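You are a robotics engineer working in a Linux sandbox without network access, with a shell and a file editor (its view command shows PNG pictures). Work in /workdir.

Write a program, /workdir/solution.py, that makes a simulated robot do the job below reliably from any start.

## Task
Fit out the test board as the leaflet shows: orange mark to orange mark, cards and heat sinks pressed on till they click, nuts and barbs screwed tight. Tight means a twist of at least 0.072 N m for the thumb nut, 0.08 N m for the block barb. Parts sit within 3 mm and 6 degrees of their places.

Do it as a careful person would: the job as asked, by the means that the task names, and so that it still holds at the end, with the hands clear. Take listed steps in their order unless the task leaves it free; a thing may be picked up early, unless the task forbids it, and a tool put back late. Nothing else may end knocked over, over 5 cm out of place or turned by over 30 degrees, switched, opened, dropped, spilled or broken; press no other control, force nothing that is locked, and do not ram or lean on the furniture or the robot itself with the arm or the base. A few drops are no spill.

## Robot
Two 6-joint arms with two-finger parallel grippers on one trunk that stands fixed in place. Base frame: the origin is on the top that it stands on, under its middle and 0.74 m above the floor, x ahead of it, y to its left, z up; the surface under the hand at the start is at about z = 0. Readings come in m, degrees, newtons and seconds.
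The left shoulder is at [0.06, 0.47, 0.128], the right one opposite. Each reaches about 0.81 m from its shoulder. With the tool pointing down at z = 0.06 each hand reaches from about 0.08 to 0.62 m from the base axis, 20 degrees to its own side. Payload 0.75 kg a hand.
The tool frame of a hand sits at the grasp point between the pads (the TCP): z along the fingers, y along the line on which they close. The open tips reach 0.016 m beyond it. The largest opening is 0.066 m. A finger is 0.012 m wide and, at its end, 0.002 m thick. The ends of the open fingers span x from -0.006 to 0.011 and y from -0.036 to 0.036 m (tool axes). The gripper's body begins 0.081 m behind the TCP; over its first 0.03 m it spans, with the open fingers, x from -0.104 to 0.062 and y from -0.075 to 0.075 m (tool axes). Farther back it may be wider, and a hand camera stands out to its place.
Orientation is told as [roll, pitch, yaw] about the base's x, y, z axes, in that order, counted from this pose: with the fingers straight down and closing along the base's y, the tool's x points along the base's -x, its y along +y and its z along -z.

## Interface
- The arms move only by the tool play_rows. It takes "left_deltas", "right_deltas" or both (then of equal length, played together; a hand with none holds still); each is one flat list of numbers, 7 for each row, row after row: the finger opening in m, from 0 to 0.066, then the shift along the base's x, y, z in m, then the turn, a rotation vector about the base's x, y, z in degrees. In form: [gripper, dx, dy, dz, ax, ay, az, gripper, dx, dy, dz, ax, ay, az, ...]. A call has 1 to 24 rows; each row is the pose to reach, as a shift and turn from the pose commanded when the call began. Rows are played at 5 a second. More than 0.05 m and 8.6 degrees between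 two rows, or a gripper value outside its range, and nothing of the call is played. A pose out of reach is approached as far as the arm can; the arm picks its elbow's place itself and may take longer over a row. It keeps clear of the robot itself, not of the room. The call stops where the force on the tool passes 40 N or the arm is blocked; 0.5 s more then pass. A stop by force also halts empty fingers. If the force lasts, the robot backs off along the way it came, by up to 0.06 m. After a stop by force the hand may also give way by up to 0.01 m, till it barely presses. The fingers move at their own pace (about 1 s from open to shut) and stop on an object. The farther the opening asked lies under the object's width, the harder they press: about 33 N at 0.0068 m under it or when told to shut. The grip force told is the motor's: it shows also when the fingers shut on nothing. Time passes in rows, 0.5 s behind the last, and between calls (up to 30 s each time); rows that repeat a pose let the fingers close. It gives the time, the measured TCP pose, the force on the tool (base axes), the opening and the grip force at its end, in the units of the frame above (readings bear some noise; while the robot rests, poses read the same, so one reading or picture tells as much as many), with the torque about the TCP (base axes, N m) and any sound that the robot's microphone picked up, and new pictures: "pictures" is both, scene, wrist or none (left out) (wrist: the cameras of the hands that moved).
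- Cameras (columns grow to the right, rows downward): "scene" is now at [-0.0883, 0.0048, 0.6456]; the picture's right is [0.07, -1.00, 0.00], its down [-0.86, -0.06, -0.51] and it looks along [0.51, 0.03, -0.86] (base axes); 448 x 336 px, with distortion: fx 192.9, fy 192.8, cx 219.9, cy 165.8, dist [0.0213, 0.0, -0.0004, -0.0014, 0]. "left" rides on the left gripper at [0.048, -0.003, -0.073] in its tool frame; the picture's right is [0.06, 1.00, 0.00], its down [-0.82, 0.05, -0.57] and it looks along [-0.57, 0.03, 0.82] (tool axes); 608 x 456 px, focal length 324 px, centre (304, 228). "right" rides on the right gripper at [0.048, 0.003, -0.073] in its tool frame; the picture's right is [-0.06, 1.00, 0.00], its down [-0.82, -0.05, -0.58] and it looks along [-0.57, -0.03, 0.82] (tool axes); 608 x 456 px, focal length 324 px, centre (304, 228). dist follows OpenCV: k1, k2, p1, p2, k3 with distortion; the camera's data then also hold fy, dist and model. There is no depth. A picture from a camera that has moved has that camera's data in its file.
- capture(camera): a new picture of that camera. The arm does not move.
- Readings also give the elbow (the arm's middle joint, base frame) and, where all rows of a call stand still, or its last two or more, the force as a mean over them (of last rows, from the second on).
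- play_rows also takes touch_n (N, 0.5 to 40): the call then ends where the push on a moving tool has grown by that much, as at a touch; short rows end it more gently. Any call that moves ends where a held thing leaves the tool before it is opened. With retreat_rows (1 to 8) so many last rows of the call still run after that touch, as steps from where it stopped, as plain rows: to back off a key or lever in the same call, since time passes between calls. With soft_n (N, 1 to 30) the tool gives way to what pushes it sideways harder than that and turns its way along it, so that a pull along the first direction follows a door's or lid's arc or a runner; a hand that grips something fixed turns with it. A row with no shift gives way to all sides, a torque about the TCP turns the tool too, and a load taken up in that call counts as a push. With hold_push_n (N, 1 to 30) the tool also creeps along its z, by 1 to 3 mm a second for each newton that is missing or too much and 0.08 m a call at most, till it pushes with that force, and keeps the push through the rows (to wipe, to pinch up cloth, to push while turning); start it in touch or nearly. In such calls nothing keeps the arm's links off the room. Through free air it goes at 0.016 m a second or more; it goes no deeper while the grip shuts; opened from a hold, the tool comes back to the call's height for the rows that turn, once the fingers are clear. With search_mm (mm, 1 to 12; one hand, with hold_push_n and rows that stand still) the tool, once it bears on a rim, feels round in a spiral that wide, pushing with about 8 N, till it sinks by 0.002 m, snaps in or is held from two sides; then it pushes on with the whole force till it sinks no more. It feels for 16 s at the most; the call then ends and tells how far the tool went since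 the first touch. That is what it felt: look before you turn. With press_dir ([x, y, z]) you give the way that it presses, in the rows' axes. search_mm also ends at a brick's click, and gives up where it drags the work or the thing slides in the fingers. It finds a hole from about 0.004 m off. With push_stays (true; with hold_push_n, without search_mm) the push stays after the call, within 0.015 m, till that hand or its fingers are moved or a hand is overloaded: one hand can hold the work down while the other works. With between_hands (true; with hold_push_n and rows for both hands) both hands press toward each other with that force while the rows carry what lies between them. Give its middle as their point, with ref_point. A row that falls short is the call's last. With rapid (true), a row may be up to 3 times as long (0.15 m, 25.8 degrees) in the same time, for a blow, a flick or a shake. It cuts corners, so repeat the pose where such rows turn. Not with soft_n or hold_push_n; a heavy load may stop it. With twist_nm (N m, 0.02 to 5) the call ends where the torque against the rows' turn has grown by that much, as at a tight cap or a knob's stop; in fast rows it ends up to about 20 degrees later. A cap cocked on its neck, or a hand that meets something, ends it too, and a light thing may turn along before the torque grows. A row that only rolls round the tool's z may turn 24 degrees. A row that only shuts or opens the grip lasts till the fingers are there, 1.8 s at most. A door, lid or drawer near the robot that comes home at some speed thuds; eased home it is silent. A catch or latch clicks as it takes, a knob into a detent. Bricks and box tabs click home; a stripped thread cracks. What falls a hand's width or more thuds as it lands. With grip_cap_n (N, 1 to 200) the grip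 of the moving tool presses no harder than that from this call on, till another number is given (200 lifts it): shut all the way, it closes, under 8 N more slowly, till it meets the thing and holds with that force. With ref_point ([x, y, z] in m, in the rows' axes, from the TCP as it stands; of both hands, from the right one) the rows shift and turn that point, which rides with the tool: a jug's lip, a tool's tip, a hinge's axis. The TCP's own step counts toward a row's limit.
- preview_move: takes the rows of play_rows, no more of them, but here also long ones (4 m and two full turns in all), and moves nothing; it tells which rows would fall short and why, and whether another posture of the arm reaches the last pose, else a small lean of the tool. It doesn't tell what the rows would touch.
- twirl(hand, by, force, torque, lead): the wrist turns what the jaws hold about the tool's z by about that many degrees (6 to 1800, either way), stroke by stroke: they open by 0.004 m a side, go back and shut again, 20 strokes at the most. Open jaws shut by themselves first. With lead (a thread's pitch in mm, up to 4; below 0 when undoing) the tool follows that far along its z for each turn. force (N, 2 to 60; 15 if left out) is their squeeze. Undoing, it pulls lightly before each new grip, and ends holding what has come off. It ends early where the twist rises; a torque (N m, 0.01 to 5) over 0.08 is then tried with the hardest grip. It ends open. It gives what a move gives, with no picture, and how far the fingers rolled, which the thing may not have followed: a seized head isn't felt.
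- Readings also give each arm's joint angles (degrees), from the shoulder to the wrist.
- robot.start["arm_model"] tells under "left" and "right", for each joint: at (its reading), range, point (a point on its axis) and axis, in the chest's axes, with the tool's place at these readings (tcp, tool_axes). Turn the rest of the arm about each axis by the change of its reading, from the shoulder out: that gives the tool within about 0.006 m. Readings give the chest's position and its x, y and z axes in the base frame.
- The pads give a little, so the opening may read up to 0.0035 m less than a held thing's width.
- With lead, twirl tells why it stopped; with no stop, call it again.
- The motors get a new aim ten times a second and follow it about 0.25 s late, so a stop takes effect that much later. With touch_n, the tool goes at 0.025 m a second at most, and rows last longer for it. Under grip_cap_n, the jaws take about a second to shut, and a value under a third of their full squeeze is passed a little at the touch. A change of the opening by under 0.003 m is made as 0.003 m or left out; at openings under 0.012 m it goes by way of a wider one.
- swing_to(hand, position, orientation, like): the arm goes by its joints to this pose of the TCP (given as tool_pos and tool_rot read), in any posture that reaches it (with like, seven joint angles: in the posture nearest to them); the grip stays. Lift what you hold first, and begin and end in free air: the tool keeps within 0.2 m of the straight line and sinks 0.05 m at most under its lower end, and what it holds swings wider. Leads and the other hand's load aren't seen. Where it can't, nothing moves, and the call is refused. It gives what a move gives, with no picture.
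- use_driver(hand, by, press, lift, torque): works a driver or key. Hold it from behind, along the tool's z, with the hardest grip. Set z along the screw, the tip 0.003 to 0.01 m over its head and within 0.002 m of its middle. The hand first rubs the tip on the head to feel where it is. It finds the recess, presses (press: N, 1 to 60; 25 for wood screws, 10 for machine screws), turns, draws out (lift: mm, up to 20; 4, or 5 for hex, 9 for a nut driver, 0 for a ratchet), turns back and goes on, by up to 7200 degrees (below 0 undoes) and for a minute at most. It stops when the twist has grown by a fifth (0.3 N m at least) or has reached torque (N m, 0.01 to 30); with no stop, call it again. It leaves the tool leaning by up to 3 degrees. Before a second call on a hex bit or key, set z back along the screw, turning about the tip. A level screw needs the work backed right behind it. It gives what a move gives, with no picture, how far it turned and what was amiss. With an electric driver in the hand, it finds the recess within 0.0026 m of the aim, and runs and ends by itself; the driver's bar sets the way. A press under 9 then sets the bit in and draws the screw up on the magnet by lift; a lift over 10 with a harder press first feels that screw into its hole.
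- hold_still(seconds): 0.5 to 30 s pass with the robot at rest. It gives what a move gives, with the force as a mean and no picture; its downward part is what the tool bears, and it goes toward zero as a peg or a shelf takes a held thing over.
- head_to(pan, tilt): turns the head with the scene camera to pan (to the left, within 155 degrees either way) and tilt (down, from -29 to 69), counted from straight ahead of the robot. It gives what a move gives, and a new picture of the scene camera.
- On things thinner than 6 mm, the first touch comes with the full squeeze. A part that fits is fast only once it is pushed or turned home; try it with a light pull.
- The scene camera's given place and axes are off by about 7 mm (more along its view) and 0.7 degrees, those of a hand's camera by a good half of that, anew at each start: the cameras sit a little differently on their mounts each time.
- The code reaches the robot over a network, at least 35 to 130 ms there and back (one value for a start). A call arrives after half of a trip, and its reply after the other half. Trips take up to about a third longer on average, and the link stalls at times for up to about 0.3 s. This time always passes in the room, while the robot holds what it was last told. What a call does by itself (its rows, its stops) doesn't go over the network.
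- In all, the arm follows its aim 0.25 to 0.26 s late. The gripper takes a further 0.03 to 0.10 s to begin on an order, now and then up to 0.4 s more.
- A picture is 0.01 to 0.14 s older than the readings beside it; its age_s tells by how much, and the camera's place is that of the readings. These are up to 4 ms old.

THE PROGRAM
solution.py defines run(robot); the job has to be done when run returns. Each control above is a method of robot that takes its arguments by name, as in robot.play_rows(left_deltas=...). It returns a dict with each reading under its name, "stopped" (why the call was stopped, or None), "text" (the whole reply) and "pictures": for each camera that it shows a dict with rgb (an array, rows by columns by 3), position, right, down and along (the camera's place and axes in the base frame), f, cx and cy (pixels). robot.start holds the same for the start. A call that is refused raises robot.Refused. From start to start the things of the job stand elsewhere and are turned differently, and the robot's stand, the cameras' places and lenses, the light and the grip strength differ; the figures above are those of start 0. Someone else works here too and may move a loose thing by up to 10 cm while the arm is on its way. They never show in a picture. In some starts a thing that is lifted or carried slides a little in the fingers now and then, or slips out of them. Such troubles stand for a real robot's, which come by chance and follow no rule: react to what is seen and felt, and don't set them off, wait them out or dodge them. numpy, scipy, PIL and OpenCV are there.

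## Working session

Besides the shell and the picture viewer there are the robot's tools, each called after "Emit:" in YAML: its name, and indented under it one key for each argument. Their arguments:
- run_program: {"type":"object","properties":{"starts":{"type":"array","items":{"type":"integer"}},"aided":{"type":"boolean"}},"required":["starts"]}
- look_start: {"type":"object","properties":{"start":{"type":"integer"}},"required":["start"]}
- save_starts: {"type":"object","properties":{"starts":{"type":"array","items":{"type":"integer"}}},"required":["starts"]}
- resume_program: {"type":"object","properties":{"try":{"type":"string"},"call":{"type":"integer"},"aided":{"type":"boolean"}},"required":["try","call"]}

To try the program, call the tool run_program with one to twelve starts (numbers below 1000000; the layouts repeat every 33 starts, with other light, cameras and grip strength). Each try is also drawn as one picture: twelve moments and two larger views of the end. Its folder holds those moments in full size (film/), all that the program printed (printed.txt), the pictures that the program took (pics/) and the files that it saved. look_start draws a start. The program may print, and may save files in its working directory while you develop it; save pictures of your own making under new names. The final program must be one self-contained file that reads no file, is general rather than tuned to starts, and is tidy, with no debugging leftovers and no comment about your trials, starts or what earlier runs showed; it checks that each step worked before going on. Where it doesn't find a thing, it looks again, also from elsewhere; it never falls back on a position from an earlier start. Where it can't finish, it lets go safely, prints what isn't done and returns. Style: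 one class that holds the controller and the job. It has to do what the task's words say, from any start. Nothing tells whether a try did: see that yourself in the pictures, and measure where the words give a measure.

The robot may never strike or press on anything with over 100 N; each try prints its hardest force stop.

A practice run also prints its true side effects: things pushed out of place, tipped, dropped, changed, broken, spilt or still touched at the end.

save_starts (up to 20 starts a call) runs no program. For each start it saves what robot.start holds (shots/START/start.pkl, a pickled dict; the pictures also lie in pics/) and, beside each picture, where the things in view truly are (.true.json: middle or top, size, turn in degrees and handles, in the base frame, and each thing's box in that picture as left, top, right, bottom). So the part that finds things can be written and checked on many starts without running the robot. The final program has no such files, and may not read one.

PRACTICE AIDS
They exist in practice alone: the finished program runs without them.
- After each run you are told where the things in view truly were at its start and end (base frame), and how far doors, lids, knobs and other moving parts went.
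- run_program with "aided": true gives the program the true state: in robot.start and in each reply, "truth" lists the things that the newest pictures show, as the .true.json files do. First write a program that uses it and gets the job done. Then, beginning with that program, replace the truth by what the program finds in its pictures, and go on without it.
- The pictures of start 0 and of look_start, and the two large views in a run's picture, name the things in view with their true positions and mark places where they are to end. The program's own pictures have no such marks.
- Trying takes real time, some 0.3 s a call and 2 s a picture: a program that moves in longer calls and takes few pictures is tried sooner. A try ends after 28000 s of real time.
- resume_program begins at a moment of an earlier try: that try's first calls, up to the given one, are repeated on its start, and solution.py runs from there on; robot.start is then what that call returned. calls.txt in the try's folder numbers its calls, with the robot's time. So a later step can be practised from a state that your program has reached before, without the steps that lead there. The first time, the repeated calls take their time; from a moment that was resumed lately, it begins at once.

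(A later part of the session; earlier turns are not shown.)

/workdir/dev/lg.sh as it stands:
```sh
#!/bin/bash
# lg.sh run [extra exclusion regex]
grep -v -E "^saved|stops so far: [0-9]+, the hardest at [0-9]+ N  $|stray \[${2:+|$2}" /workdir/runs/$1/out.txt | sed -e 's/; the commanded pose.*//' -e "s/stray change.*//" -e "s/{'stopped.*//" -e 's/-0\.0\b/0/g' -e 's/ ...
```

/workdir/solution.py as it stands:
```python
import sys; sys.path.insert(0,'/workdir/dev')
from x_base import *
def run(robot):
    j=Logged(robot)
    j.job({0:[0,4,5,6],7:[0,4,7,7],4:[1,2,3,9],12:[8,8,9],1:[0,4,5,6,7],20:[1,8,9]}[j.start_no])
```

```bash
cd /workdir; grep -A1 -E "^ +(551|561) play" runs/022_start0/out.txt | cut -c1-600; dev/lg.sh 022_start7 'arrived|settled|stand-off|doubtful F' | head -90
```

```text
     551 play_rows stopped in row 8 (right hand): the torque grew by the amount asked; the commanded pose is now the measured one | stopped: stopped in row 8 (right hand): the torque grew by the amount asked; the commanded pose is now the measured one
 551 stroke False 117.22 -0.18 [-0.1  0.1 -0. ] [-2.2 -1.7  0.8] 16.40  
--
     561 play_rows stopped in row 3 (right hand): the held thing left the tool; the commanded pose is now the measured one | stopped: stopped in row 3 (right hand): the held thing left the tool; the commanded pose is now the measured one
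 561 tighten True 7.91 [ 0.  -0.1  0. ] [ 1.3  1.6 -2. ] 0.00  
 93 play_rows right hand out of reach, approached as far as the arm can: row 4 (row 4: the arm would meet the robot's body; short by 0.003 m and 1.0 degrees) 
 97 doubtful True mounting spring at [-228. -365.5 9.1] up [ 0.01 -0.01 1. ] true [-228. -366. 9.] yaw 92.0 tilt 0 1.11 0.85 0.34
missing [] t None
===== processor t None
 101 examined 0.76 [0 0 0 | 0 0 0] 0.13 right 0 processor at [ -20. -230.1 11.1] up [-0.22 -0. 0.97] true [ -20. -230. 11.] yaw 3.0 tilt 13 1.27
 take processor right 0 lean 13 w 32.2 fits True
 111 closed -0.10 19.00 
 113 grip [0.3 0.1 0.1 | -1.2 0 0.4] 0.67 [0 0.1 0 | -1.2 -0.8 0.4] 
 116 grip [0.3 -0.2 -0.3 | -1.3 1.9 0] 0.51 [0.3 -0.1 -0.3 | -2.5 1.1 0.4] 
 116 slid? [0.3 -0.2 -0.5 | -1.7 1.8 -0.1] 0.51 
 122 aimed True 6 [0.3 0.5 4.0 | 0.1 -0.2 -0.3] 
 123 dipped [-0.1 -0.3 0 | -0.4 0 -0.2] [-1.5 -2.4 6.3] 
 132 verified [0.2 0.3 0 | -0.2 0 -0.1] 0.68 proud 0.02 processor at [ 0.2 0.3 19.8] up [-0. -0. 1.] true [ 0. 0. 20.] yaw -90.0 tilt 0 
===== water block t None
 136 examined 0.52 [0 0 0.3 | 0 0 0] 0.15 right 1 water block at [ 123.9 -239. 13.9] up [ 0. -0. 1.] true [ 124. -239. 14.] yaw 63.0 tilt 0 1.04
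 take water block right 1 lean 0 w 52.2 fits True
 143 closed 1.40 31.90 
 145 grip [0 0.1 -0.8 | 0 -0.1 0.1] 0.43 [0.7 0.1 -0.3 | 0 0 0.1] 
 148 grip [0.1 0 -0.1 | -0.1 -0.1 0] 0.43 [0.7 0.1 -0.4 | -0.1 -0.1 0.1] 
 160 aimed False 12 [0 1.2 31.8 | 1.0 -0.5 0.1] 
 161 dipped [-0.2 0.3 21.0 | 0 -0.1 0] [-0.9 -2.1 -2.9] 
 162 lowered [0.2 0.4 0.6 | 0.2 -0.2 -0.1] [0.5 0.2 9.5] 
 172 verified [0.2 0.7 0.4 | -0.2 0.1 0] 0.48 proud 0.61 water block at [ 0.2 0.7 36.1] up [-0. -0. 1.] true [ 0. 1. 36.] yaw 90.0 tilt 0 
===== block barb t None
 178 examined 0.49 [0 0 -0.5 | 0 0 0] 10.45 right 60 block barb at [ 129.8 -154.5 10.2] up [-1. 0. 0.01] true [ 130. -154. 10.] yaw -111.0 tilt 90 0.43 0.45 0.87
 take block barb right 60 lean 29 w 20 fits False
 187 closed -1.80 31.50 
 189 grip [-0.3 0.1 0.2 | 0.2 -1.0 0.5] 0.37 [-0.2 0.1 0.9 | 0.2 -1.6 0.5] 
 191 grip [0.1 -0.1 0.3 | 0 0.4 -0.2] 0.43 [-0.1 0 1.2 | 0.2 -1.2 0.3] 
 193 put [-1.0 -0.6 -0.7 | 0 -0.2 0.4] 
 202 examined 0.50 [0 0 -0.6 | 0 0 0] 5.13 right 276 block barb at [ 109.3 -298.7 10.1] up [-1. 0. 0.01] true [ 109. -299. 10.] yaw 86.0 tilt 90 0.40 0.43 0.95
 take block barb right 276 lean 45 w 20 fits False
 210 closed -1.80 32.10 
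 212 grip [0.9 0 0.5 | 0.4 1.8 0.4] 0.32 [0.4 0 0.5 | 0.4 1.8 0.4] 
 212 slid? [-0.1 -0.1 3.2 | -0.2 -1.0 -0.3] 0.49 
 214 grip [-0.2 0 0 | -0.3 0 -0.2] 0.57 [-0.7 0 3.2 | -0.5 -1.0 -0.5] 
 216 put [-0.5 0.2 -3.5 | 0.1 0 -0.3] 
 225 examined 0.40 [0 0 0.1 | 0 0 0] 0.11 right 8 block barb at [ 172.8 -330.2 14.5] up [-0.01 0. 1. ] true [ 173. -330. 14.] yaw 70.0 tilt 0 0.56 0.68 0.90
 take block barb right 8 lean 0 w 20 fits True
 232 closed -1.70 32.40 
 234 grip [-0.1 0 0.2 | -0.3 0.4 -0.1] 0.47 [0.3 0 -0.1 | -0.3 0.4 -0.1] 
 237 grip [-0.1 0 0.2 | 0.4 0.2 0.1] 0.36 [0.2 0.1 0 | 0.2 0.5 0] 
 237 slid? [2.1 -0.1 -3.3 | 0.6 -3.5 0.3] 0.44 
 240 aimed True 3 [0.2 0.2 6.7 | 0.3 0.1 0.4] 
 241 dipped [0.4 0.6 6.6 | 0.2 0.2 0.6] [-2.3 -7.5 9.4] 
 244 grip [0.2 0.1 0.1 | 0 -3.1 -0.1] 0.40 [2.5 0 -3.4 | 0.4 -6.2 0.1] 
 256 aimed False 12 [0.7 0.5 7.6 | -1.0 1.2 -6.3] 
 257 dipped [0.7 0.7 7.3 | -0.9 1.2 -5.9] [-0.2 -1.1 10.2] 
 260 grip [-0.1 0 0 | -0.1 -0.3 0] 0.42 [2.4 0 -3.4 | 0.3 -6.5 0.1] 
 267 aimed True 7 [0.2 -0.9 7.0 | -0.2 0.5 -3.7] 
 268 dipped [-0.1 -0.3 6.8 | -0.1 0.5 -3.6] [-0.9 -4.1 9.5] 
 271 grip [0 0 0 | -0.3 -0.3 0.1] 0.42 [2.4 0 -3.4 | 0 -6.8 0.2] 
 283 aimed False 12 [0.8 1.0 7.6 | -0.2 -1.5 -4.5] 
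 284 dipped [0.8 1.2 7.2 | -0.6 -1.4 -4.5] [-2.9 -7.3 11.2] 
 287 grip [0 0 0 | 0.1 -1.1 0.1] 0.42 [2.4 0 -3.4 | 0.1 -7.9 0.3] 
 299 aimed False 12 [0.8 0.2 7.1 | 0 0.4 -1.0] 
 300 dipped [0.9 0.9 7.0 | 0.1 0.5 -1.1] [-2.4 -7.2 11.7] 
 303 grip [0 -0.1 0 | 0 -0.9 0.1] 0.45 [2.4 0 -3.4 | 0.2 -8.8 0.4] 
 313 aimed True 10 [0.7 0.1 6.8 | -0.1 0.4 -4.5] 
 314 dipped [0.8 0.8 6.8 | 0 0.3 -4.5] [-0.7 -3. 11.4] 
 317 grip [0.1 0 0 | 0 0.1 0] 0.43 [2.5 -0.1 -3.5 | 0.2 -8.7 0.4] 
 320 aimed True 3 [0.6 0.8 7.3 | 0.3 -0.1 -0.2] 
 321 dipped [0.4 1.1 7.1 | 0.2 -0.1 -0.3] [-1.7 -5.3 12.3] 
 324 grip [0 0 -0.1 | -0.2 -0.5 0] 0.42 [2.5 0 -3.6 | 0 -9.2 0.4] 
 336 aimed False 12 [0.7 0.8 7.0 | 0.1 0.5 0.6] 
 337 dipped [0.8 0.9 7.0 | 0.1 0.5 0.8] [-2.2 -6.9 12.5] 
Trying again: the block barb does not go in.
 344 grip [0.5 0 0.1 | -0.2 -1.3 -0.1] 0.33 [3.0 -0.1 -3.5 | -0.3 -10.5 0.3] 
 344 slid? [-2.4 -0.2 5.1 | -1.4 3.6 0] 0.43 
Traceback (most recent call last):
 File "/workdir/dev/x_base.py", line 67, in job
 try: s.add(kind)
 ~~~~~^^^^^^
 File "/workdir/dev/x_base.py", line 58, in add
 def add(s,kind): print('=====',kind.name,'t',s.reply.get('t')); s.mark(); return super().add(kind)
 ~~~~~~~~~~~^^^^^^
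 File "/workdir/dev/job.py", line 2169, in add
 if not self.advance(part, part.kind is not kind or awkward):
 ~~~~~~~~~~~~^^^^^^^^^^^^^^^^^^^^^^^^^^^^^^^^^^^^^^^^
 File "/workdir/dev/job.py", line 2122, in advance
 self.move_on(self.holder(part), plan)
 ~~~~~~~~~~~~^^^^^^^^^^^^^^^^^^^^^^^^^
 File "/workdir/dev/job.py", line 1950, in move_on
 return self.fit(arm, seats[seat], poses[seat, spin])
 ~~~~~~~~^^^^^^^^^^^^^^^^^^^^^^^^^^^^^^^^^^^^^
 File "/workdir/dev/x_base.py", line 57, in fit
 def fit(s,arm,seat,pose): s.mark(); return super().fit(arm,seat,pose)
 ~~~~~~~~~~~^^^^^^^^^^^^^^^
 File "/workdir/dev/job.py", line 2092, in fit
 self.insert(arm, pose)
```

```bash
cd /workdir; dev/lg.sh 022_start4 'arrived|settled|stand-off|doubtful F' | head -120
```

```text
 96 doubtful True mounting spring at [ 214.5 -327.5 9. ] up [-0. -0. -1.] true [ 214. -327. 9.] yaw -52.0 tilt 0 0.92 0.77 0.22
 100 doubtful True block barb at [ 121.8 -156.6 10. ] up [-1. -0. -0.] true [ 122. -157. 10.] yaw -129.0 tilt 90 0.41 0.44 0.83
missing [('block barb', 1)] t None
===== long heat sink t None
 157 examined 0.47 [0 0 -1.9 | 0 0 0] 0.02 left 0 long heat sink at [ 44.9 443.7 7.8] up [0.1 0.01 1. ] true [ 45. 444. 7.] yaw 133.0 tilt 0 0.93
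 take long heat sink left 0 lean 5 w 22 fits True
 166 closed -0.70 32.50 
 168 grip [-0.2 -0.1 1.0 | 1.7 -1.2 0.2] 0.35 [-1.2 -0.1 1.0 | 1.7 -1.5 0.2] 
 168 slid? [-0.3 0 1.3 | 1.5 -1.3 0.2] 0.35 
 172 grip [0 -0.1 0 | 1.2 1.4 -0.4] 0.35 [-1.2 -0.1 1.0 | 2.9 -0.2 -0.2] 
 176 aimed True 4 [0.5 -0.4 9.5 | -0.4 0.2 0.1] 
 177 dipped [0.1 0.3 3.1 | 0 0.7 0.3] [-2.1 2.4 0.7] 
 178 press 8 [ 2.5 -3.3 5.4] -0.89 False 
 179 press 12 [-0.6 0.8 8.1] -1.40 False 
 180 press 16 [ 0. -0.8 10.6] -1.69 False 
 181 press 20 [ 3.3 -2.9 13.3] -1.79 False 
 182 press 24 [ 0.2 -0.8 16.9] -1.89 False 
 183 press 28 [ 1.6 -2.5 18.3] -1.89 False 
 184 press 32 [ 2.1 -2.6 18.2] -1.99 False 
 185 press 36 [ 4.1 -3.9 20.9] -2.09 False 
 186 press 40 [ 3.5 -6. 22. ] -2.30 False 
 187 play_rows heard: snap 
 187 press 44 [ 2.1 -4.8 22. ] -3.30 True 
 197 verified [0 0 0.5 | 0.1 -0.7 0.1] 0.52 proud 0.66 long heat sink at [92. 45. 23.5] up [0.01 0. 1. ] true [92. 45. 23.] yaw 90.0 tilt 0 
===== square heat sink t None
 201 examined 0.82 [0 0 -0.1 | 0 0 0] 5.15 left 47 square heat sink at [-198.5 235.9 7.5] up [-0. -0. 1.] true [-198. 236. 8.] yaw -66.0 tilt 0 1.38
 take square heat sink left 47 lean 30 w 32 fits False
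 208 closed -1.20 33.20 
 210 grip [-0.1 0 0.3 | 0 -0.2 -0.1] 0.78 [0.9 0 0.2 | 0 -0.1 -0.1] 
 212 grip [0 0.1 0.1 | -0.3 0 -0.1] 0.75 [0.9 0.1 0.3 | -0.4 -0.1 -0.3] 
 214 put [0.9 -0.9 -0.2 | -0.3 -0.4 -0.2] 
 223 examined 0.66 [0 0 0.3 | 0 0 0] 0.35 left 6 square heat sink at [ 66.2 389.5 7.5] up [0. 0. 1.] true [ 66. 390. 8.] yaw 36.0 tilt 0 1.18
 take square heat sink left 6 lean 15 w 32 fits True
 230 closed -1.20 32.90 
 232 grip [-0.8 0 0 | 0.2 0.2 0.1] 0.63 [0.1 0 0 | 0.2 0.4 0.1] 
 235 grip [0.1 0 -0.1 | 0.3 -0.6 -0.1] 0.52 [0.1 0 -0.1 | 0.5 -0.2 0.1] 
 247 aimed False 12 [0.8 -0.4 10.3 | -0.4 0.7 0] 
 248 dipped [0.4 -0.4 4.9 | -0.2 1.1 0] [-1.3 1.2 2.1] 
 249 lowered [0.9 -0.9 1.5 | -0.4 0.9 0] [ 1.3 -1.3 6.7] 
 250 press 8 [-1.2 1.8 8. ] -0.10 False 
 251 press 12 [-2.5 3.2 8.2] -0.20 False 
 252 press 16 [ 2.4 -3.4 15.4] -0.30 False 
 253 press 20 [ 0.3 -0.3 15.9] -0.40 False 
 254 press 24 [-1.3 2.5 15.9] -0.41 False 
 255 play_rows heard: snap 
 255 press 28 [-1.5 2.6 15.5] -1.49 True 
 265 verified [0.1 -0.1 0.1 | 0.4 -0.5 -0.2] 0.73 proud 0.39 square heat sink at [ 92.1 -48.1 24.1] up [0.01 0.01 1. ] true [ 92. -48. 24.] yaw -90.0 tilt 0 
===== narrow heat sink t None
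 269 examined 0.54 [0 0 0.2 | 0 0 0] 5.47 left 34 narrow heat sink at [-58.2 482.9 7. ] up [-1. -0. -0.01] true [-58. 483. 7.] yaw 52.0 tilt 90 1.07
 take narrow heat sink left 34 lean 38 w 48 fits False
 277 closed -1.20 33.30 
 279 grip [-0.3 0 0.1 | -0.3 -1.5 0] 0.46 [0.6 0 0.7 | -0.3 -1.5 0] 
 281 grip [-0.1 0 0.1 | -0.7 -0.6 -0.4] 0.41 [0.5 0 0.7 | -1.0 -2.1 -0.4] 
 283 put [1.1 -0.2 0.3 | -0.3 0 0.5] 
 292 examined 0.76 [0 0 0.5 | 0 0 0] 0.13 left 0 narrow heat sink at [ 4.6 396.4 10.1] up [ 0. -0. 1.] true [ 5. 397. 10.] yaw -36.0 tilt 0 1.32
 take narrow heat sink left 0 lean 0 w 14 fits True
 299 closed -1.30 32.80 
 301 grip [-0.7 0 0.1 | -0.2 0.4 0.1] 0.61 [-1.3 0 -0.3 | -0.2 0.1 0.1] 
 304 grip [0.2 0 -0.2 | -0.9 -0.1 0.1] 0.45 [-1.1 0 -0.5 | -1.1 0 0.2] 
 304 slid? [0.2 0 -0.5 | -0.9 -0.1 0.1] 0.46 
 307 aimed True 3 [-0.1 -0.5 10.2 | -0.1 -0.8 0] 
 308 dipped [-0.1 -0.4 5.6 | 0.3 -0.6 -0.1] [-1. 1.1 3.2] 
 311 grip [0 0 0 | 0 -0.1 0] 0.46 [-1.1 0 -0.5 | -1.0 -0.1 0.2] 
 323 aimed False 12 [1.3 -0.9 9.0 | 0 -0.2 0.1] 
 324 dipped [0.7 -0.7 5.3 | 0.2 0 0.1] [-1.3 4.3 6.3] 
 327 grip [0 0 0 | 0 0 0] 0.46 [-1.0 0 -0.6 | -1.0 0 0.2] 
 338 aimed True 11 [0.1 -0.6 9.9 | -0.1 0.2 -0.1] 
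 339 dipped [0.2 0.1 5.4 | 0.3 0.5 -0.1] [-0.1 1.2 2.4] 
 342 grip [0 0 -0.1 | 0.1 0.1 0] 0.46 [-1.0 0 -0.7 | -1.0 0 0.2] 
 346 aimed True 4 [-0.9 0.5 9.8 | 0.3 0.4 0.1] 
 347 dipped [-0.9 0.6 6.2 | 0.5 0.6 0.1] [-1.1 3.8 4.7] 
 350 grip [0 0 0 | 0 -0.2 0] 0.46 [-1.0 0 -0.7 | -0.9 -0.2 0.2] 
 362 aimed False 12 [-0.7 -2.1 10.2 | -0.4 0.6 0] 
 363 dipped [0.5 -1.0 5.7 | 0.1 0.6 0.1] [-2.7 5.6 5.3] 
 366 grip [0 0 0 | 0 0.1 0.1] 0.47 [-1.1 0 -0.7 | -0.9 -0.1 0.2] 
 374 aimed True 8 [0.8 -0.9 9.3 | 0.3 0.1 0] 
 375 dipped [0.4 -1.0 5.4 | 0.5 0.3 -0.1] [-1.6 2.7 5.5] 
 378 grip [0 0 -0.1 | 0 0.1 0] 0.47 [-1.0 0 -0.8 | -1.0 0 0.2] 
 390 aimed False 12 [-0.2 0 9.3 | 0.2 0.3 0] 
 391 dipped [-0.2 0.1 5.8 | 0.5 0.5 0] [-1.3 2.7 3.5] 
 394 grip [0 0 0 | 0 -0.2 -0.1] 0.46 [-1.0 0 -0.8 | -1.0 -0.2 0.2] 
 406 aimed False 12 [-0.8 -1.1 11.2 | -0.5 0.4 0.1] 
 407 dipped [0.4 0.1 3.6 | 0.2 0.6 0] [-0.1 0.2 2. ] 
 408 lowered [0.3 -0.6 1.8 | -0.1 0.6 0.1] [ 0.3 -1.9 9.9] 
 409 press 8 [ 1.4 -1. 11.6] 0.01 False 
 410 press 12 [ 1. 0.8 11.3] -0.08 False 
 411 press 16 [ 0.8 -3.2 14.9] -0.19 False 
 412 press 20 [-0.3 -1.1 14.2] -0.28 False 
 413 press 24 [ 1.4 -3.4 16.1] -0.38 False 
 414 press 28 [ 0.2 -0.8 18.9] -0.47 False 
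 415 press 32 [ 0.1 -2.5 20.7] -0.77 False 
 416 play_rows heard: snap 
 416 press 36 [ 0. -2.2 21.8] -1.36 True 
 426 verified [0 -0.1 0.7 | 0.1 0.6 -0.2] 0.62 proud 0.81 narrow heat sink at [-68. -0.1 27.2] up [-0.01 0. 1. ] true [-68. 0. 27.] yaw -90.0 tilt 0 
===== graphics card t None
 430 examined 0.67 [0 0 -0.2 | 0 0 0] 0.03 left 0 graphics card at [122.9 260.1 35.6] up [ 0.03 -0. 1. ] true [124. 260. 36.] yaw -90.0 tilt 4 1.30
 take graphics card left 0 lean 2 w 16.5 fits True
 437 closed -0.20 32.70 
 439 grip [0.4 -0.3 0.5 | 0.1 -0.3 0.1] 0.66 [0 -0.3 0.3 | 0.1 -0.2 0.1] 
 442 grip [-1.0 -0.4 -0.4 | 0.5 1.5 -0.3] 0.73 [-1.0 -0.7 0 | 0.6 1.2 -0.2] 
 454 aimed False 12 [0.2 -0.6 15.3 | 0.8 -0.5 -0.1] 
 455 dipped [-2.4 -1.6 7.5 | 1.2 -0.2 -0.4] [ 1.4 -1.4 0.6] 
 456 lowered [-1.9 -1.2 4.4 | 0.7 -0.4 -0.1] [ 9.4 -10.7 2.3] 
 457 press 8 [ 6.2 -7.7 6.9] -1.89 False 
 458 play_rows heard: snap 
 458 press 12 [ 10.9 -12.1 12.2] -3.30 True 
 468 verified [0 0.2 1.7 | 0.2 -0.8 -0.2] 0.51 proud 2.02 graphics card at [126.6 10.2 49.7] up [0.01 0. 1. ] 
LEFT [('processor', 1), ('water block', 1), ('mounting spring', 4), ('thumb nut', 4), ('block barb', 2), ('memory stick', 4)]
```

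```bash
cd /workdir; ls dev | tr '\n' ' '; grep -l search_mm dev/*.py runs/*/solution.py 2>/dev/null | head -20
```

```text
__pycache__ bmap1.py bmap2.py bmap3.py bmap4.py bmap5.py build.py cal1.py cal2.py d1.py d2.py d3.py d4.py d5.py d6.py d7.py e1.py e2.py e3.py e4.py e5.py e6.py e7.py e8.py e9.py ex.py fit_block_barb.pkl fit_graphics_card.pkl fit_long_heat_sink.pkl fit_mounting_spring.pkl fit_narrow_heat_sink.pkl fit_processor.pkl fit_square_heat_sink.pkl fit_thumb_nut.pkl fit_water_block.pkl job.py kin.py lag1.py lag10.py lag11.py lag2.py lag3.py lag4.py lag5.py lag6.py lag7.py lag8.py lag9.py lg.sh lib0.py m1.py m10.py m11.py m12.py m13.py m14.py m15.py m2.py m3.py m4.py m5.py m6.py m7.py m8.py m9.py p1.py places.pkl pm.py sheet.py t1.py t2.py tools.py x_base.py x_fit1.py dev/x_fit1.py
runs/014_start0/solution.py
runs/014_start1/solution.py
runs/014_start10/solution.py
runs/014_start12/solution.py
runs/014_start4/solution.py
runs/014_start7/solution.py
```

```bash
cd /workdir; for s in 12 1 20; do echo "#### $s"; dev/lg.sh 022_start$s 'arrived|settled|stand-off|doubtful F|press [0-9]+ .*False' | head -75; done
```

```text
#### 12
 95 doubtful True mounting spring at [-151.2 -177.8 9. ] up [-0. -0. -1.] true [-151. -178. 9.] yaw -159.0 tilt 0 0.98 0.77 0.32
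 99 doubtful True thumb nut at [-135.4 -142.5 8. ] up [ 0. -0. 1.] true [-135. -143. 8.] yaw 7.0 tilt 0 0.48 0.99 0.42
 103 doubtful True block barb at [-136.6 -336.5 10.1] up [-1. 0. -0.01] true [-137. -336. 10.] yaw -109.0 tilt 90 0.51 0.42 0.84
missing [] t None
===== memory stick t None
 107 examined 0.53 [0 0 -0.1 | 0 0 0] 0.00 left 0 memory stick at [ -7.9 283.3 22.2] up [0. 0.01 1. ] true [ -8. 283. 22.] yaw -90.0 tilt 0 1.15
 take memory stick left 0 lean 0 w 6.8 fits True
 115 closed -1.00 33.20 
 117 grip [0.2 -0.2 -0.8 | -0.2 -0.2 -0.3] 0.46 [0.2 -0.2 -1.5 | -0.2 -0.2 -0.3] 
 120 grip [0.4 0.2 -0.8 | -0.1 1.0 0.2] 0.42 [0.6 0 -2.3 | -0.3 0.8 -0.1] 
 132 aimed False 12 [0.9 -0.5 17.0 | 0.1 0.9 0] 
 133 dipped [0.2 0.3 11.2 | 0.8 1.4 0] [-0.9 0.5 1.7] 
 136 grip [0.1 0 -0.3 | -0.1 0.4 0] 0.42 [0.7 0.1 -2.6 | -0.4 1.1 -0.1] 
 138 aimed True 2 [0.7 -0.4 15.9 | 0.1 0.4 0.1] 
 139 dipped [-0.4 0 10.5 | 0.7 0.8 0.1] [-1.4 1.4 2.9] 
 140 lowered [-0.2 -0.2 6.2 | 0.4 0.6 0.1] [-2.3 2.4 11.9] 
 145 play_rows heard: snap 
 145 press 24 [ 1.5 -2.5 12.7] -3.99 True 
 155 verified [0.3 -0.1 1.3 | -0.1 -0.5 -0.1] 0.61 proud 1.89 memory stick at [ 0.3 77.9 36.1] up [ 0.01 -0. 1. ] true [ 0. 78. 36.] yaw -90.0 tilt 0 
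===== memory stick t None
 159 examined 0.58 [0 0 -0.1 | 0 0 0] 0.02 left 0 memory stick at [ -7.7 251.6 22. ] up [0. 0.02 1. ] true [ 0. 78. 36.] yaw -90.0 tilt 0 1.20
 take memory stick left 0 lean 1 w 6.8 fits True
 166 closed -1.00 32.40 
 168 grip [-0.2 0.2 -0.1 | 0.3 -0.4 0.2] 0.45 [-0.2 0.2 0.6 | 0.3 -0.4 0.2] 
 171 grip [0.7 -0.1 -0.9 | -0.4 0.6 -0.3] 0.41 [0.5 0 -0.3 | -0.2 0.2 -0.1] 
 183 aimed False 12 [0.4 -1.0 17.1 | 1.2 0.6 -0.2] 
 184 dipped [0.4 -0.3 9.5 | 1.8 1.1 0] [-2.2 4.2 2.6] 
 185 lowered [0.4 -1.4 6.1 | 1.5 1.2 0] [-1.8 2.3 11.8] 
 192 play_rows heard: snap 
 192 press 32 [ 0. 0.2 15.6] -5.40 True 
 202 verified [0.2 -0.4 -0.3 | 2.2 0.4 0.2] 0.70 proud 0.24 memory stick at [ 0.2 101.6 34.5] up [-0.01 0.04 1. ] true [ 0. 78. 36.] yaw -90.0 tilt 0 
===== graphics card t None
 206 examined 0.74 [0 0 0.7 | 0 0 0] 6.12 left 65 graphics card at [240.8 322. 8.4] up [ 1. -0. 0.] 1.19
 take graphics card left 65 lean 20 w 50.0 fits False
 219 closed -1.30 32.80 
 221 grip [0.2 -0.1 0.2 | -0.6 7.1 2.5] 0.32 [-1.0 -0.1 1.4 | -0.6 7.8 2.5] 
 221 slid? [2.6 -0.1 -3.5 | -0.3 14.4 2.7] 0.50 
 hand over from left
 224 grip [-1.2 0.5 -1.4 | 0.7 -3.7 -0.9] 0.56 [0.1 0.4 -3.7 | 0.4 11.4 1.9] 
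 take graphics card right 9 lean 41 w 16.5 fits True
Trying again: the graphics card is not where it was.
 hand over from left
 232 grip [-0.1 0 0 | 0 -0.4 -0.2] 0.56 [0.1 0.4 -3.8 | 0.4 11.0 1.8] 
 take graphics card right 9 lean 45 w 16.5 fits True
Trying again: the graphics card is not where it was.
Trying again: there is no place for the graphics card.
 hand over from left
 242 grip [0.2 -0.1 0.1 | -0.7 0.9 0.3] 0.49 [0.3 0.3 -3.7 | -0.3 11.9 2.0] 
 take graphics card right 9 lean 26 w 16.5 fits True
Trying again: the graphics card is not where it was.
Trying again: there is no place for the graphics card.
 hand over from left
 252 grip [-0.1 0.1 -0.2 | 0 -0.7 -0.3] 0.55 [0.2 0.4 -3.9 | -0.3 11.2 1.7] 
 take graphics card right 9 lean 59 w 16.5 fits True
Trying again: the graphics card is not where it was.
Trying again: there is no place for the graphics card.
 hand over from left
 262 grip [-0.1 0 0.2 | -0.4 -0.3 -0.2] 0.60 [0.1 0.4 -3.8 | -0.7 10.9 1.5] 
 take graphics card right 9 lean 30 w 16.5 fits True
Trying again: the graphics card is not where it was.
Trying again: there is no place for the graphics card.
 hand over from left
 272 grip [-0.1 -0.1 0.3 | -0.2 -0.1 -0.1] 0.65 [0 0.3 -3.5 | -0.9 10.8 1.4] 
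 take graphics card right 9 lean 30 w 16.5 fits True
Trying again: the graphics card is not where it was.
Trying again: there is no place for the graphics card.
 hand over from left
 282 grip [0 -0.1 0.1 | 0.2 -0.2 0] 0.62 [-0.1 0.2 -3.4 | -0.7 10.6 1.4] 
 take graphics card right 9 lean 12 w 16.5 fits True
Trying again: the graphics card is not where it was.
Trying again: there is no place for the graphics card.
 hand over from left
 292 grip [0.1 -0.1 0.8 | 2.0 1.2 0.7] 0.51 [0 0 -2.6 | 1.2 11.8 2.2] 
 take graphics card right 9 lean 68 w 16.5 fits True
Trying again: the graphics card is not where it was.
#### 1
 98 doubtful True memory stick at [ -7.7 251. 22.2] up [-0.01 0. 1. ] true [ -8. 283. 22.] yaw -90.0 tilt 0 1.17
 100 doubtful True mounting spring at [ 158.9 -164.5 9. ] up [-0. 0.01 -1. ] true [ 159. -164. 9.] yaw 139.0 tilt 0 1.21 0.85 0.48
missing [('graphics card', 1)] t None
===== processor t None
 104 examined 0.69 [0 0 0 | 0 0 0] 0.05 right 0 processor at [ -61.5 -233.6 12.2] up [0.28 0.02 0.96] true [ -61. -234. 12.] yaw 0 tilt 16 1.23
 take processor right 0 lean 16 w 32.2 fits True
 112 closed 0.00 17.60 
 114 grip [0.7 0.1 -0.2 | 1.5 0.5 -0.2] 0.70 [0.6 0.1 -0.2 | 1.5 0.9 -0.2] 
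 118 grip [0.4 -0.1 -0.1 | -0.4 2.1 0] 0.49 [1.0 0 -0.3 | 1.0 3.0 -0.2] 
 118 slid? [1.0 -0.3 -1.6 | -0.8 3.6 0] 0.51 
 130 aimed False 12 [0.1 0.6 6.6 | -0.4 0.4 0] 
 131 dipped [0.2 -0.1 0.2 | -0.9 0.5 0.1] [-0.6 -0.5 3.6] 
 140 verified [0.2 -0.1 0.1 | 0.1 -0.1 0.1] 0.74 proud 0.15 processor at [ 0.2 -0.1 19.9] up [0. 0. 1.] true [ 0. 0. 20.] yaw -90.0 tilt 0 
===== water block t None
 144 examined 0.49 [0 0 0 | 0 0 0] 0.05 right 0 water block at [ 135. -279.5 13.9] up [0. 0. 1.] true [ 135. -279. 14.] yaw 152.0 tilt 0 1.00
 take water block right 0 lean 0 w 52.2 fits True
 152 closed 1.30 33.00 
 154 grip [-0.3 0 -0.6 | 0.1 -0.3 0] 0.39 [0.1 0 -0.3 | 0.1 -0.1 0] 
 157 grip [-0.1 0 -0.1 | 0.5 -0.2 0.3] 0.46 [0 0.1 -0.4 | 0.6 -0.3 0.2] 
 169 aimed False 12 [0.4 0.4 30.0 | 0.1 -0.4 -0.1] 
 170 dipped [0.2 -0.5 23.7 | -0.5 -0.3 -0.1] [-0.1 1.2 -0.7] 
 171 lowered [-0.2 0.2 0.5 | -0.4 -0.2 -0.1] [1.7 1.4 8.9] 
 181 verified [-0.1 0.2 0.2 | 0 0.1 0] 0.47 proud 0.31 water block at [-0.1 0.2 35.9] up [0. 0. 1.] true [ 0. 0. 36.] yaw -90.0 tilt 0 
===== mounting spring t None
 187 examined 0.45 [0 0 -0.3 | 0 0 0] inf left 0 mounting spring at [-164.3 -222.7 9.1] up [ 0.01 -0.01 -1. ] true [-164. -223. 9.] yaw 6.0 tilt 0 0.96 0.82 0.32
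 193 examined 0.58 [0 0 -0.8 | 0 0 0] 4.46 right 179 thumb nut at [-132.9 -146.7 8. ] up [ 0.01 -0. 1. ] true [-133. -147. 8.] yaw 155.0 tilt 0 0.60 1.09 0.45
 take thumb nut right 179 lean 20 w 17.6 fits False
 200 closed -0.80 32.80 
 202 grip [0.6 -0.1 0.2 | -0.1 1.5 0.1] 0.54 [0.8 -0.1 0.7 | -0.1 1.4 0.1] 
 204 grip [0.1 0.1 0.1 | -0.2 0.3 0.1] 0.53 [0.9 0 0.7 | -0.3 1.7 0.2] 
 206 put [-0.2 0.3 -0.3 | 0.1 0 0.1] 
 215 examined 0.56 [0 0 0.1 | 0 0 0] inf left 0 mounting spring at [-149.6 -25.4 9.1] up [-0.01 -0.01 -1. ] true [-150. -25. 9.] yaw 81.0 tilt 0 1.11 0.69 0.28
 221 examined 0.47 [0 0 -0.4 | 0 0 0] 12.50 left 360 block barb at [-158.4 -79. 10.1] up [-1. -0. 0.] true [-158. -79. 10.] yaw -110.0 tilt 90 0.42 0.51 0.93
 take block barb left 360 lean 45 w 20 fits False
 230 closed -1.50 33.20 
 232 grip [-0.1 -0.2 0.4 | -0.2 2.8 -0.5] 0.43 [-0.5 -0.2 0.5 | -0.2 2.8 -0.5] 
 234 grip [0.1 -0.1 0.1 | 0.9 0.6 0.4] 0.40 [-0.3 -0.2 0.6 | 0.7 3.4 -0.1] 
 236 put [0.9 -0.4 -0.4 | -0.2 -0.3 0] 
 245 examined 0.50 [0 0 -0.3 | 0 0 0] inf left 0 mounting spring at [-149.8 -25.3 9. ] up [-0. -0. -1.] true [-150. -25. 9.] yaw 81.0 tilt 0 1.00 0.79 0.26
 249 examined 0.52 [0 0 -0.2 | 0 0 0] 5.62 left 36 narrow heat sink at [-183.6 46.6 7. ] up [ 1. 0. -0.01] true [-183. 47. 7.] yaw 43.0 tilt 90 1.05
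 take narrow heat sink left 36 lean 45 w 48 fits False
 257 closed -1.20 33.10 
 259 grip [-0.6 -0.1 0.7 | 0.2 0.6 0.1] 0.73 [0.1 -0.1 0.5 | 0.2 0.8 0.1] 
 262 grip [-0.1 0 0.1 | -0.1 0 -0.1] 0.68 [0.1 0 0.7 | 0 0.8 0] 
 264 put [-0.2 -0.3 -0.6 | -0.3 0 0.4] 
 273 examined 0.59 [0 0 0 | 0 0 0] inf left 0 mounting spring at [-149.8 -25.1 9. ] up [-0. 0. -1.] true [-150. -25. 9.] yaw 81.0 tilt 0 1.14 0.84 0.27
Trying again: no grasp gets the mounting spring fitted.
 279 examined 0.52 [0 0 0.1 | 0 0 0] inf left 0 mounting spring at [-149.8 -25.2 9.1] up [-0.01 0.01 -1. ] true [-150. -25. 9.] yaw 81.0 tilt 0 1.04 0.81 0.25
Trying again: no grasp gets the mounting spring fitted.
 285 examined 0.47 [0 0 -0.1 | 0 0 0] inf left 0 mounting spring at [-149.9 -25.2 9.1] up [-0. 0.01 -1. ] true [-150. -25. 9.] yaw 81.0 tilt 0 0.99 0.81 0.22
Trying again: no grasp gets the mounting spring fitted.
 291 examined 0.53 [0 0 0.2 | 0 0 0] inf left 0 mounting spring at [-149.8 -25.3 9. ] up [-0. -0. -1.] true [-150. -25. 9.] yaw 81.0 tilt 0 1.07 0.78 0.27
Trying again: no grasp gets the mounting spring fitted.
 297 examined 0.48 [0 0 -0.3 | 0 0 0] inf left 0 mounting spring at [-149.9 -25.3 9. ] up [ 0. 0. -1.] true [-150. -25. 9.] yaw 81.0 tilt 0 1.00 0.73 0.19
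Trying again: no grasp gets the mounting spring fitted.
 303 examined 0.50 [0 0 0.5 | 0 0 0] inf left 0 mounting spring at [-149.6 -25.5 9. ] up [ 0. -0. -1.] true [-150. -25. 9.] yaw 81.0 tilt 0 1.03 0.80 0.21
Trying again: no grasp gets the mounting spring fitted.
 309 examined 0.55 [0 0 0.1 | 0 0 0] inf left 0 mounting spring at [-149.7 -25.3 9. ] up [-0. 0. -1.] true [-150. -25. 9.] yaw 81.0 tilt 0 1.08 0.73 0.27
Trying again: no grasp gets the mounting spring fitted.
 315 examined 0.50 [0 0 -0.1 | 0 0 0] inf left 0 mounting spring at [-149.6 -25.2 9. ] up [-0. 0.01 -1. ] true [-150. -25. 9.] yaw 81.0 tilt 0 1.02 0.78 0.29
Trying again: no grasp gets the mounting spring fitted.
 321 examined 0.45 [0 0 -0.5 | 0 0 0] inf left 0 mounting spring at [-149.9 -25.3 9.1] up [-0.01 0.01 -1. ] true [-150. -25. 9.] yaw 81.0 tilt 0 0.95 0.72 0.23
Trying again: no grasp gets the mounting spring fitted.
 327 examined 0.38 [0 0 -0.5 | 0 0 0] inf left 0 mounting spring at [-149.8 -25.7 9.1] up [-0.01 -0. -1. ] true [-150. -25. 9.] yaw 81.0 tilt 0 0.86 0.69 0.24
Trying again: no grasp gets the mounting spring fitted.
 333 examined 0.52 [0 0 -0.1 | 0 0 0] inf left 0 mounting spring at [-149.7 -25.3 9. ] up [-0. -0. -1.] true [-150. -25. 9.] yaw 81.0 tilt 0 1.03 0.78 0.27
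Trying again: no grasp gets the mounting spring fitted.
GAVE UP the mounting spring does not get fitted
LEFT [('long heat sink', 1), ('square heat sink', 1), ('narrow heat sink', 1), ('mounting spring', 4), ('thumb nut', 4), ('block barb', 2), ('memory stick', 4), ('graphics card', 1)]
#### 20
 97 doubtful True mounting spring at [-139.4 -310.6 9. ] up [ 0. -0. 1.] true [-139. -311. 9.] yaw -177.0 tilt 0 1.08 0.76 0.34
missing [] t None
===== long heat sink t None
 101 examined 0.66 [0 0 0 | 0 0 0] inf left 0 graphics card at [ 32.4 139.6 15.1] up [0.86 0. 0.51] 1.05
 105 examined 0.54 [0 0 0 | 0 0 0] inf left 0 memory stick at [-10.7 187.1 22. ] up [ 0.01 -0. 1. ] true [ -8. 251. 22.] yaw -90.0 tilt 0 1.02
 109 examined 0.62 [0 0 -0.5 | 0 0 0] inf left 0 memory stick at [ -8.7 218.3 22.6] up [0.01 0.03 1. ] true [ -8. 251. 22.] yaw -90.0 tilt 0 1.24
Trying again: no grasp gets the graphics card fitted.
 115 examined 0.67 [0 0 0 | 0 0 0] inf left 0 graphics card at [ 32.4 139.5 15.2] up [ 0.86 -0. 0.51] 1.07
 119 examined 0.59 [0 0 -0.6 | 0 0 0] inf left 0 memory stick at [ -7.7 186.9 22.6] up [-0.01 0. 1. ] true [ -8. 251. 22.] yaw -90.0 tilt 0 1.20
 123 examined 0.61 [0 0 -0.4 | 0 0 0] inf left 0 memory stick at [ -8.6 219. 22.7] up [0.01 0. 1. ] true [ -8. 251. 22.] yaw -90.0 tilt 0 1.20
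Trying again: no grasp gets the graphics card fitted.
 129 examined 0.66 [0 0 0 | 0 0 0] inf left 0 graphics card at [ 32.4 139.3 15.6] up [0.85 0. 0.52] 1.07
 133 examined 0.62 [0 0 -0.2 | 0 0 0] inf left 0 memory stick at [ -7.8 186.9 22. ] up [-0. -0. 1.] true [ -8. 283. 22.] yaw -90.0 tilt 0 1.21
 137 examined 0.60 [0 0 -0.1 | 0 0 0] inf left 0 memory stick at [ -8.7 218.2 22.5] up [0.01 0.04 1. ] true [ -8. 251. 22.] yaw -90.0 tilt 0 1.23
Trying again: no grasp gets the graphics card fitted.
 142 play_rows left hand out of reach, approached as far as the arm can: row 6 (row 6: the arm would meet the robot's body; short by 0.002 m and 4.0 degrees) 
 143 examined 0.49 [0 0 0.2 | 0 0 0] 0.56 left 4 long heat sink at [-207.3 283.7 6.7] up [-0.01 -0. 1. ] true [-207. 284. 7.] yaw 11.0 tilt 0 1.00
 take long heat sink left 4 lean 15 w 22 fits True
 152 closed -1.30 33.10 
 154 grip [0.3 -0.1 -0.2 | -0.2 1.1 0] 0.43 [-0.1 -0.1 -1.0 | -0.2 0.9 0] 
 157 grip [0 0 -0.5 | -0.2 0.1 0] 0.45 [-0.1 -0.1 -1.4 | -0.5 1.0 0] 
 169 aimed False 12 [-0.4 0.3 10.2 | -0.3 0.8 0.1] 
 170 dipped [-0.3 0.2 3.0 | 0.2 1.2 0] [-4.7 6.3 0.8] 
 173 play_rows heard: snap 
 173 press 16 [-0.8 1.6 8.7] -1.81 True 
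 183 verified [0 0 0.7 | 0 -0.2 0.3] 0.51 proud 0.78 long heat sink at [92. 45. 23.7] up [0. 0. 1.] true [92. 45. 23.] yaw -90.0 tilt 0 
===== memory stick t None
 187 examined 0.59 [0 0 -0.7 | 0 0 0] 0.01 left 0 memory stick at [ -7.3 283.5 22.7] up [0.01 0.02 1. ] true [ -8. 283. 22.] yaw -90.0 tilt 0 1.21
 take memory stick left 0 lean 1 w 6.8 fits True
 194 closed -0.90 33.20 
 196 grip [0.8 0.1 -0.2 | 0.2 0.5 0.2] 0.43 [1.1 0.1 -0.2 | 0.2 0.3 0.2] 
 199 grip [0.3 -0.2 -0.5 | 0 0.5 -0.4] 0.44 [1.4 -0.1 -0.6 | 0.2 0.9 -0.1] 
 211 aimed False 12 [0.3 -0.9 16.7 | 0.5 0.4 0.1] 
 212 dipped [-0.2 -0.6 9.3 | 1.1 1.0 -0.1] [-1.8 3. 1.8] 
 213 lowered [-0.2 -1.5 6.0 | 1.1 0.9 -0.1] [-1.5 1.2 12.2] 
 219 play_rows heard: snap 
 219 press 28 [ 0.4 1.1 14.5] -4.58 True 
 230 verified [0.3 -0.2 -0.4 | 1.5 0.1 0.1] 0.70 proud -0.12 memory stick at [ 0.3 77.8 34.4] up [-0. 0.03 1. ] true [ 0. 78. 35.] yaw -90.0 tilt 1 
===== graphics card t None
 234 examined 0.58 [0 0 0 | 0 0 0] inf left 0 graphics card at [ 32.3 139.5 15.2] up [0.86 0. 0.51] 0.92
 238 examined 0.64 [0 0 0.4 | 0 0 0] inf left 0 memory stick at [ -7.4 187.3 22.1] up [-0. 0.01 1. ] true [ -8. 251. 22.] yaw -90.0 tilt 0 1.14
 242 examined 0.61 [0 0 -0.2 | 0 0 0] inf left 0 memory stick at [ -8.5 219. 22.5] up [ 0.01 -0. 1. ] true [ -8. 251. 22.] yaw -90.0 tilt 0 1.20
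Trying again: no grasp gets the graphics card fitted.
 248 examined 0.54 [0 0 0 | 0 0 0] inf left 0 graphics card at [ 32.6 139.3 16.4] up [0.85 0.01 0.53] 0.92
 252 examined 0.57 [0 0 0.3 | 0 0 0] inf left 0 memory stick at [ -7.6 186.9 22.4] up [0.01 0. 1. ] true [ -8. 251. 22.] yaw -90.0 tilt 0 1.19
 256 examined 0.58 [0 0 -1.0 | 0 0 0] inf left 0 memory stick at [ -8.6 219. 22.9] up [ 0.01 -0. 1. ] true [ -8. 251. 22.] yaw -90.0 tilt 0 1.19
Trying again: no grasp gets the graphics card fitted.
 262 examined 0.63 [0 0 0 | 0 0 0] inf left 0 graphics card at [ 32.4 139.4 15.7] up [0.85 0. 0.52] 1.04
 266 examined 0.63 [0 0 -0.4 | 0 0 0] inf left 0 memory stick at [ -8. 187. 22.7] up [-0.01 -0. 1. ] true [ -8. 251. 22.] yaw -90.0 tilt 0 1.22
 270 examined 0.64 [0 0 -0.1 | 0 0 0] inf left 0 memory stick at [ -8.6 219. 22.5] up [ 0.01 -0. 1. ] true [ -8. 251. 22.] yaw -90.0 tilt 0 1.26
Trying again: no grasp gets the graphics card fitted.
 276 examined 0.70 [0 0 0 | 0 0 0] inf left 0 graphics card at [ 32.6 139.4 16.1] up [0.85 0. 0.53] 1.07
 280 examined 0.56 [0 0 -1.0 | 0 0 0] inf left 0 memory stick at [ -7.4 187.1 23.1] up [0.02 0. 1. ] true [ -8. 251. 22.] yaw -90.0 tilt 0 1.20
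 284 examined 0.58 [0 0 -0.7 | 0 0 0] inf left 0 memory stick at [ -8.3 219.1 22.3] up [-0.01 -0. 1. ] true [ -8. 251. 22.] yaw -90.0 tilt 0 1.22
Trying again: no grasp gets the graphics card fitted.
 290 examined 0.58 [0 0 0 | 0 0 0] inf left 0 graphics card at [ 32.4 139.3 16. ] up [0.85 0. 0.53] 1.01
 294 examined 0.60 [0 0 0 | 0 0 0] inf left 0 memory stick at [ -8.4 186.2 21. ] up [-0.01 -0.04 1. ] true [ -8. 251. 22.] yaw -90.0 tilt 0 1.18
 298 examined 0.61 [0 0 0 | 0 0 0] inf left 0 memory stick at [ -8.6 218.7 22.4] up [0.01 0.01 1. ] true [ -8. 251. 22.] yaw -90.0 tilt 0 1.19
Trying again: no grasp gets the graphics card fitted.
 304 examined 0.57 [0 0 0 | 0 0 0] inf left 0 graphics card at [ 32.5 139.2 16. ] up [0.85 0. 0.52] 0.94
 308 examined 0.56 [0 0 -0.3 | 0 0 0] inf left 0 memory stick at [ -7.6 187. 22.2] up [ 0. -0. 1.] true [ -8. 251. 22.] yaw -90.0 tilt 0 1.16
 312 examined 0.62 [0 0 0.6 | 0 0 0] inf left 0 memory stick at [ -8.6 219.1 21.9] up [-0. -0. 1.] true [ -8. 251. 22.] yaw -90.0 tilt 0 1.20
Trying again: no grasp gets the graphics card fitted.
 318 examined 0.65 [0 0 0 | 0 0 0] inf left 0 graphics card at [ 32.4 139.4 15.2] up [ 0.85 -0. 0.52] 0.99
 322 examined 0.59 [0 0 0 | 0 0 0] inf left 0 memory stick at [ -7.7 185.5 22.2] up [-0. -0.07 1. ] true [ -8. 251. 22.] yaw -90.0 tilt 0 1.12
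 326 examined 0.60 [0 0 0.3 | 0 0 0] inf left 0 memory stick at [ -8.5 218.4 22. ] up [0. 0.02 1. ] true [ -8. 251. 22.] yaw -90.0 tilt 0 1.21
Trying again: no grasp gets the graphics card fitted.
 332 examined 0.61 [0 0 0 | 0 0 0] inf left 0 graphics card at [ 32.5 139.4 16. ] up [0.85 0. 0.53] 1.00
 336 examined 0.54 [0 0 0 | 0 0 0] inf left 0 memory stick at [ -7.4 186.6 22.5] up [ 0.01 -0.03 1. ] true [ -8. 251. 22.] yaw -90.0 tilt 0 1.11
 340 examined 0.55 [0 0 -1.0 | 0 0 0] inf left 0 memory stick at [ -8.1 219. 22.3] up [-0.01 -0. 1. ] true [ -8. 251. 22.] yaw -90.0 tilt 0 1.15
Trying again: no grasp gets the graphics card fitted.
 346 examined 0.60 [0 0 0 | 0 0 0] inf left 0 graphics card at [ 32.6 141.6 17.3] up [ 0.9 -0.01 0.44] 0.96
 350 examined 0.63 [0 0 -0.6 | 0 0 0] inf left 0 memory stick at [ -7.9 187. 22.4] up [-0.01 0. 1. ] true [ -8. 251. 22.] yaw -90.0 tilt 0 1.19
 354 examined 0.59 [0 0 -0.4 | 0 0 0] inf left 0 memory stick at [ -8.6 219.4 22.4] up [ 0.01 -0.01 1. ] true [ -8. 251. 22.] yaw -90.0 tilt 0 1.17
Trying again: no grasp gets the graphics card fitted.
```

```bash
cd /workdir; grep -n -B6 -A10 search_mm dev/x_fit1.py | cut -c1-260; grep -h -i -E "felt|feel|spiral|sank|sink[s ]" runs/014_start*/out.txt | grep -v "heat sink" | cut -c1-330 | head -30
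```

```text
17-            s.settle(arm,at(kind.entry+3),0.25,4); s.state('settled',arm,pose); s.mark()
18-            s.slide(arm,at(kind.entry-4),speed=2,rest=1,touches=True); s.state('probe',arm,pose)
19-            h=gap(s.held_pose(arm),pose)[2]
20-            if h<kind.entry-2 or kind.entry<6: break
21-            s.peek(arm,pose)
22-            if k==1:
23:                s.play(arm,[arm.q]*3,hold_push_n=8,search_mm=3,press_dir=s.down(arm)); s.state('searched',arm,pose); break
24-        if kind.entry>6:
25-            s.slide(arm,at(-3),speed=3,rest=1,touches=True); s.state('down',arm,pose)
26-        s.peek(arm,pose)
27-        if kind.way=='press':
28-            for F in (12,22,30):
29-                s.play(arm,[arm.q]*20,hold_push_n=F,press_dir=s.down(arm)); s.state('pressed %d'%F,arm,pose); click='click' in s.reply['text']; s.peek(arm,pose)
30-                if click: break
31-        if kind.way=='screw':
32-            s.play(arm,[arm.q]*8,hold_push_n=4,press_dir=s.down(arm)); s.state('pressed',arm,pose); s.mark()
33-            for k in range(5):
```

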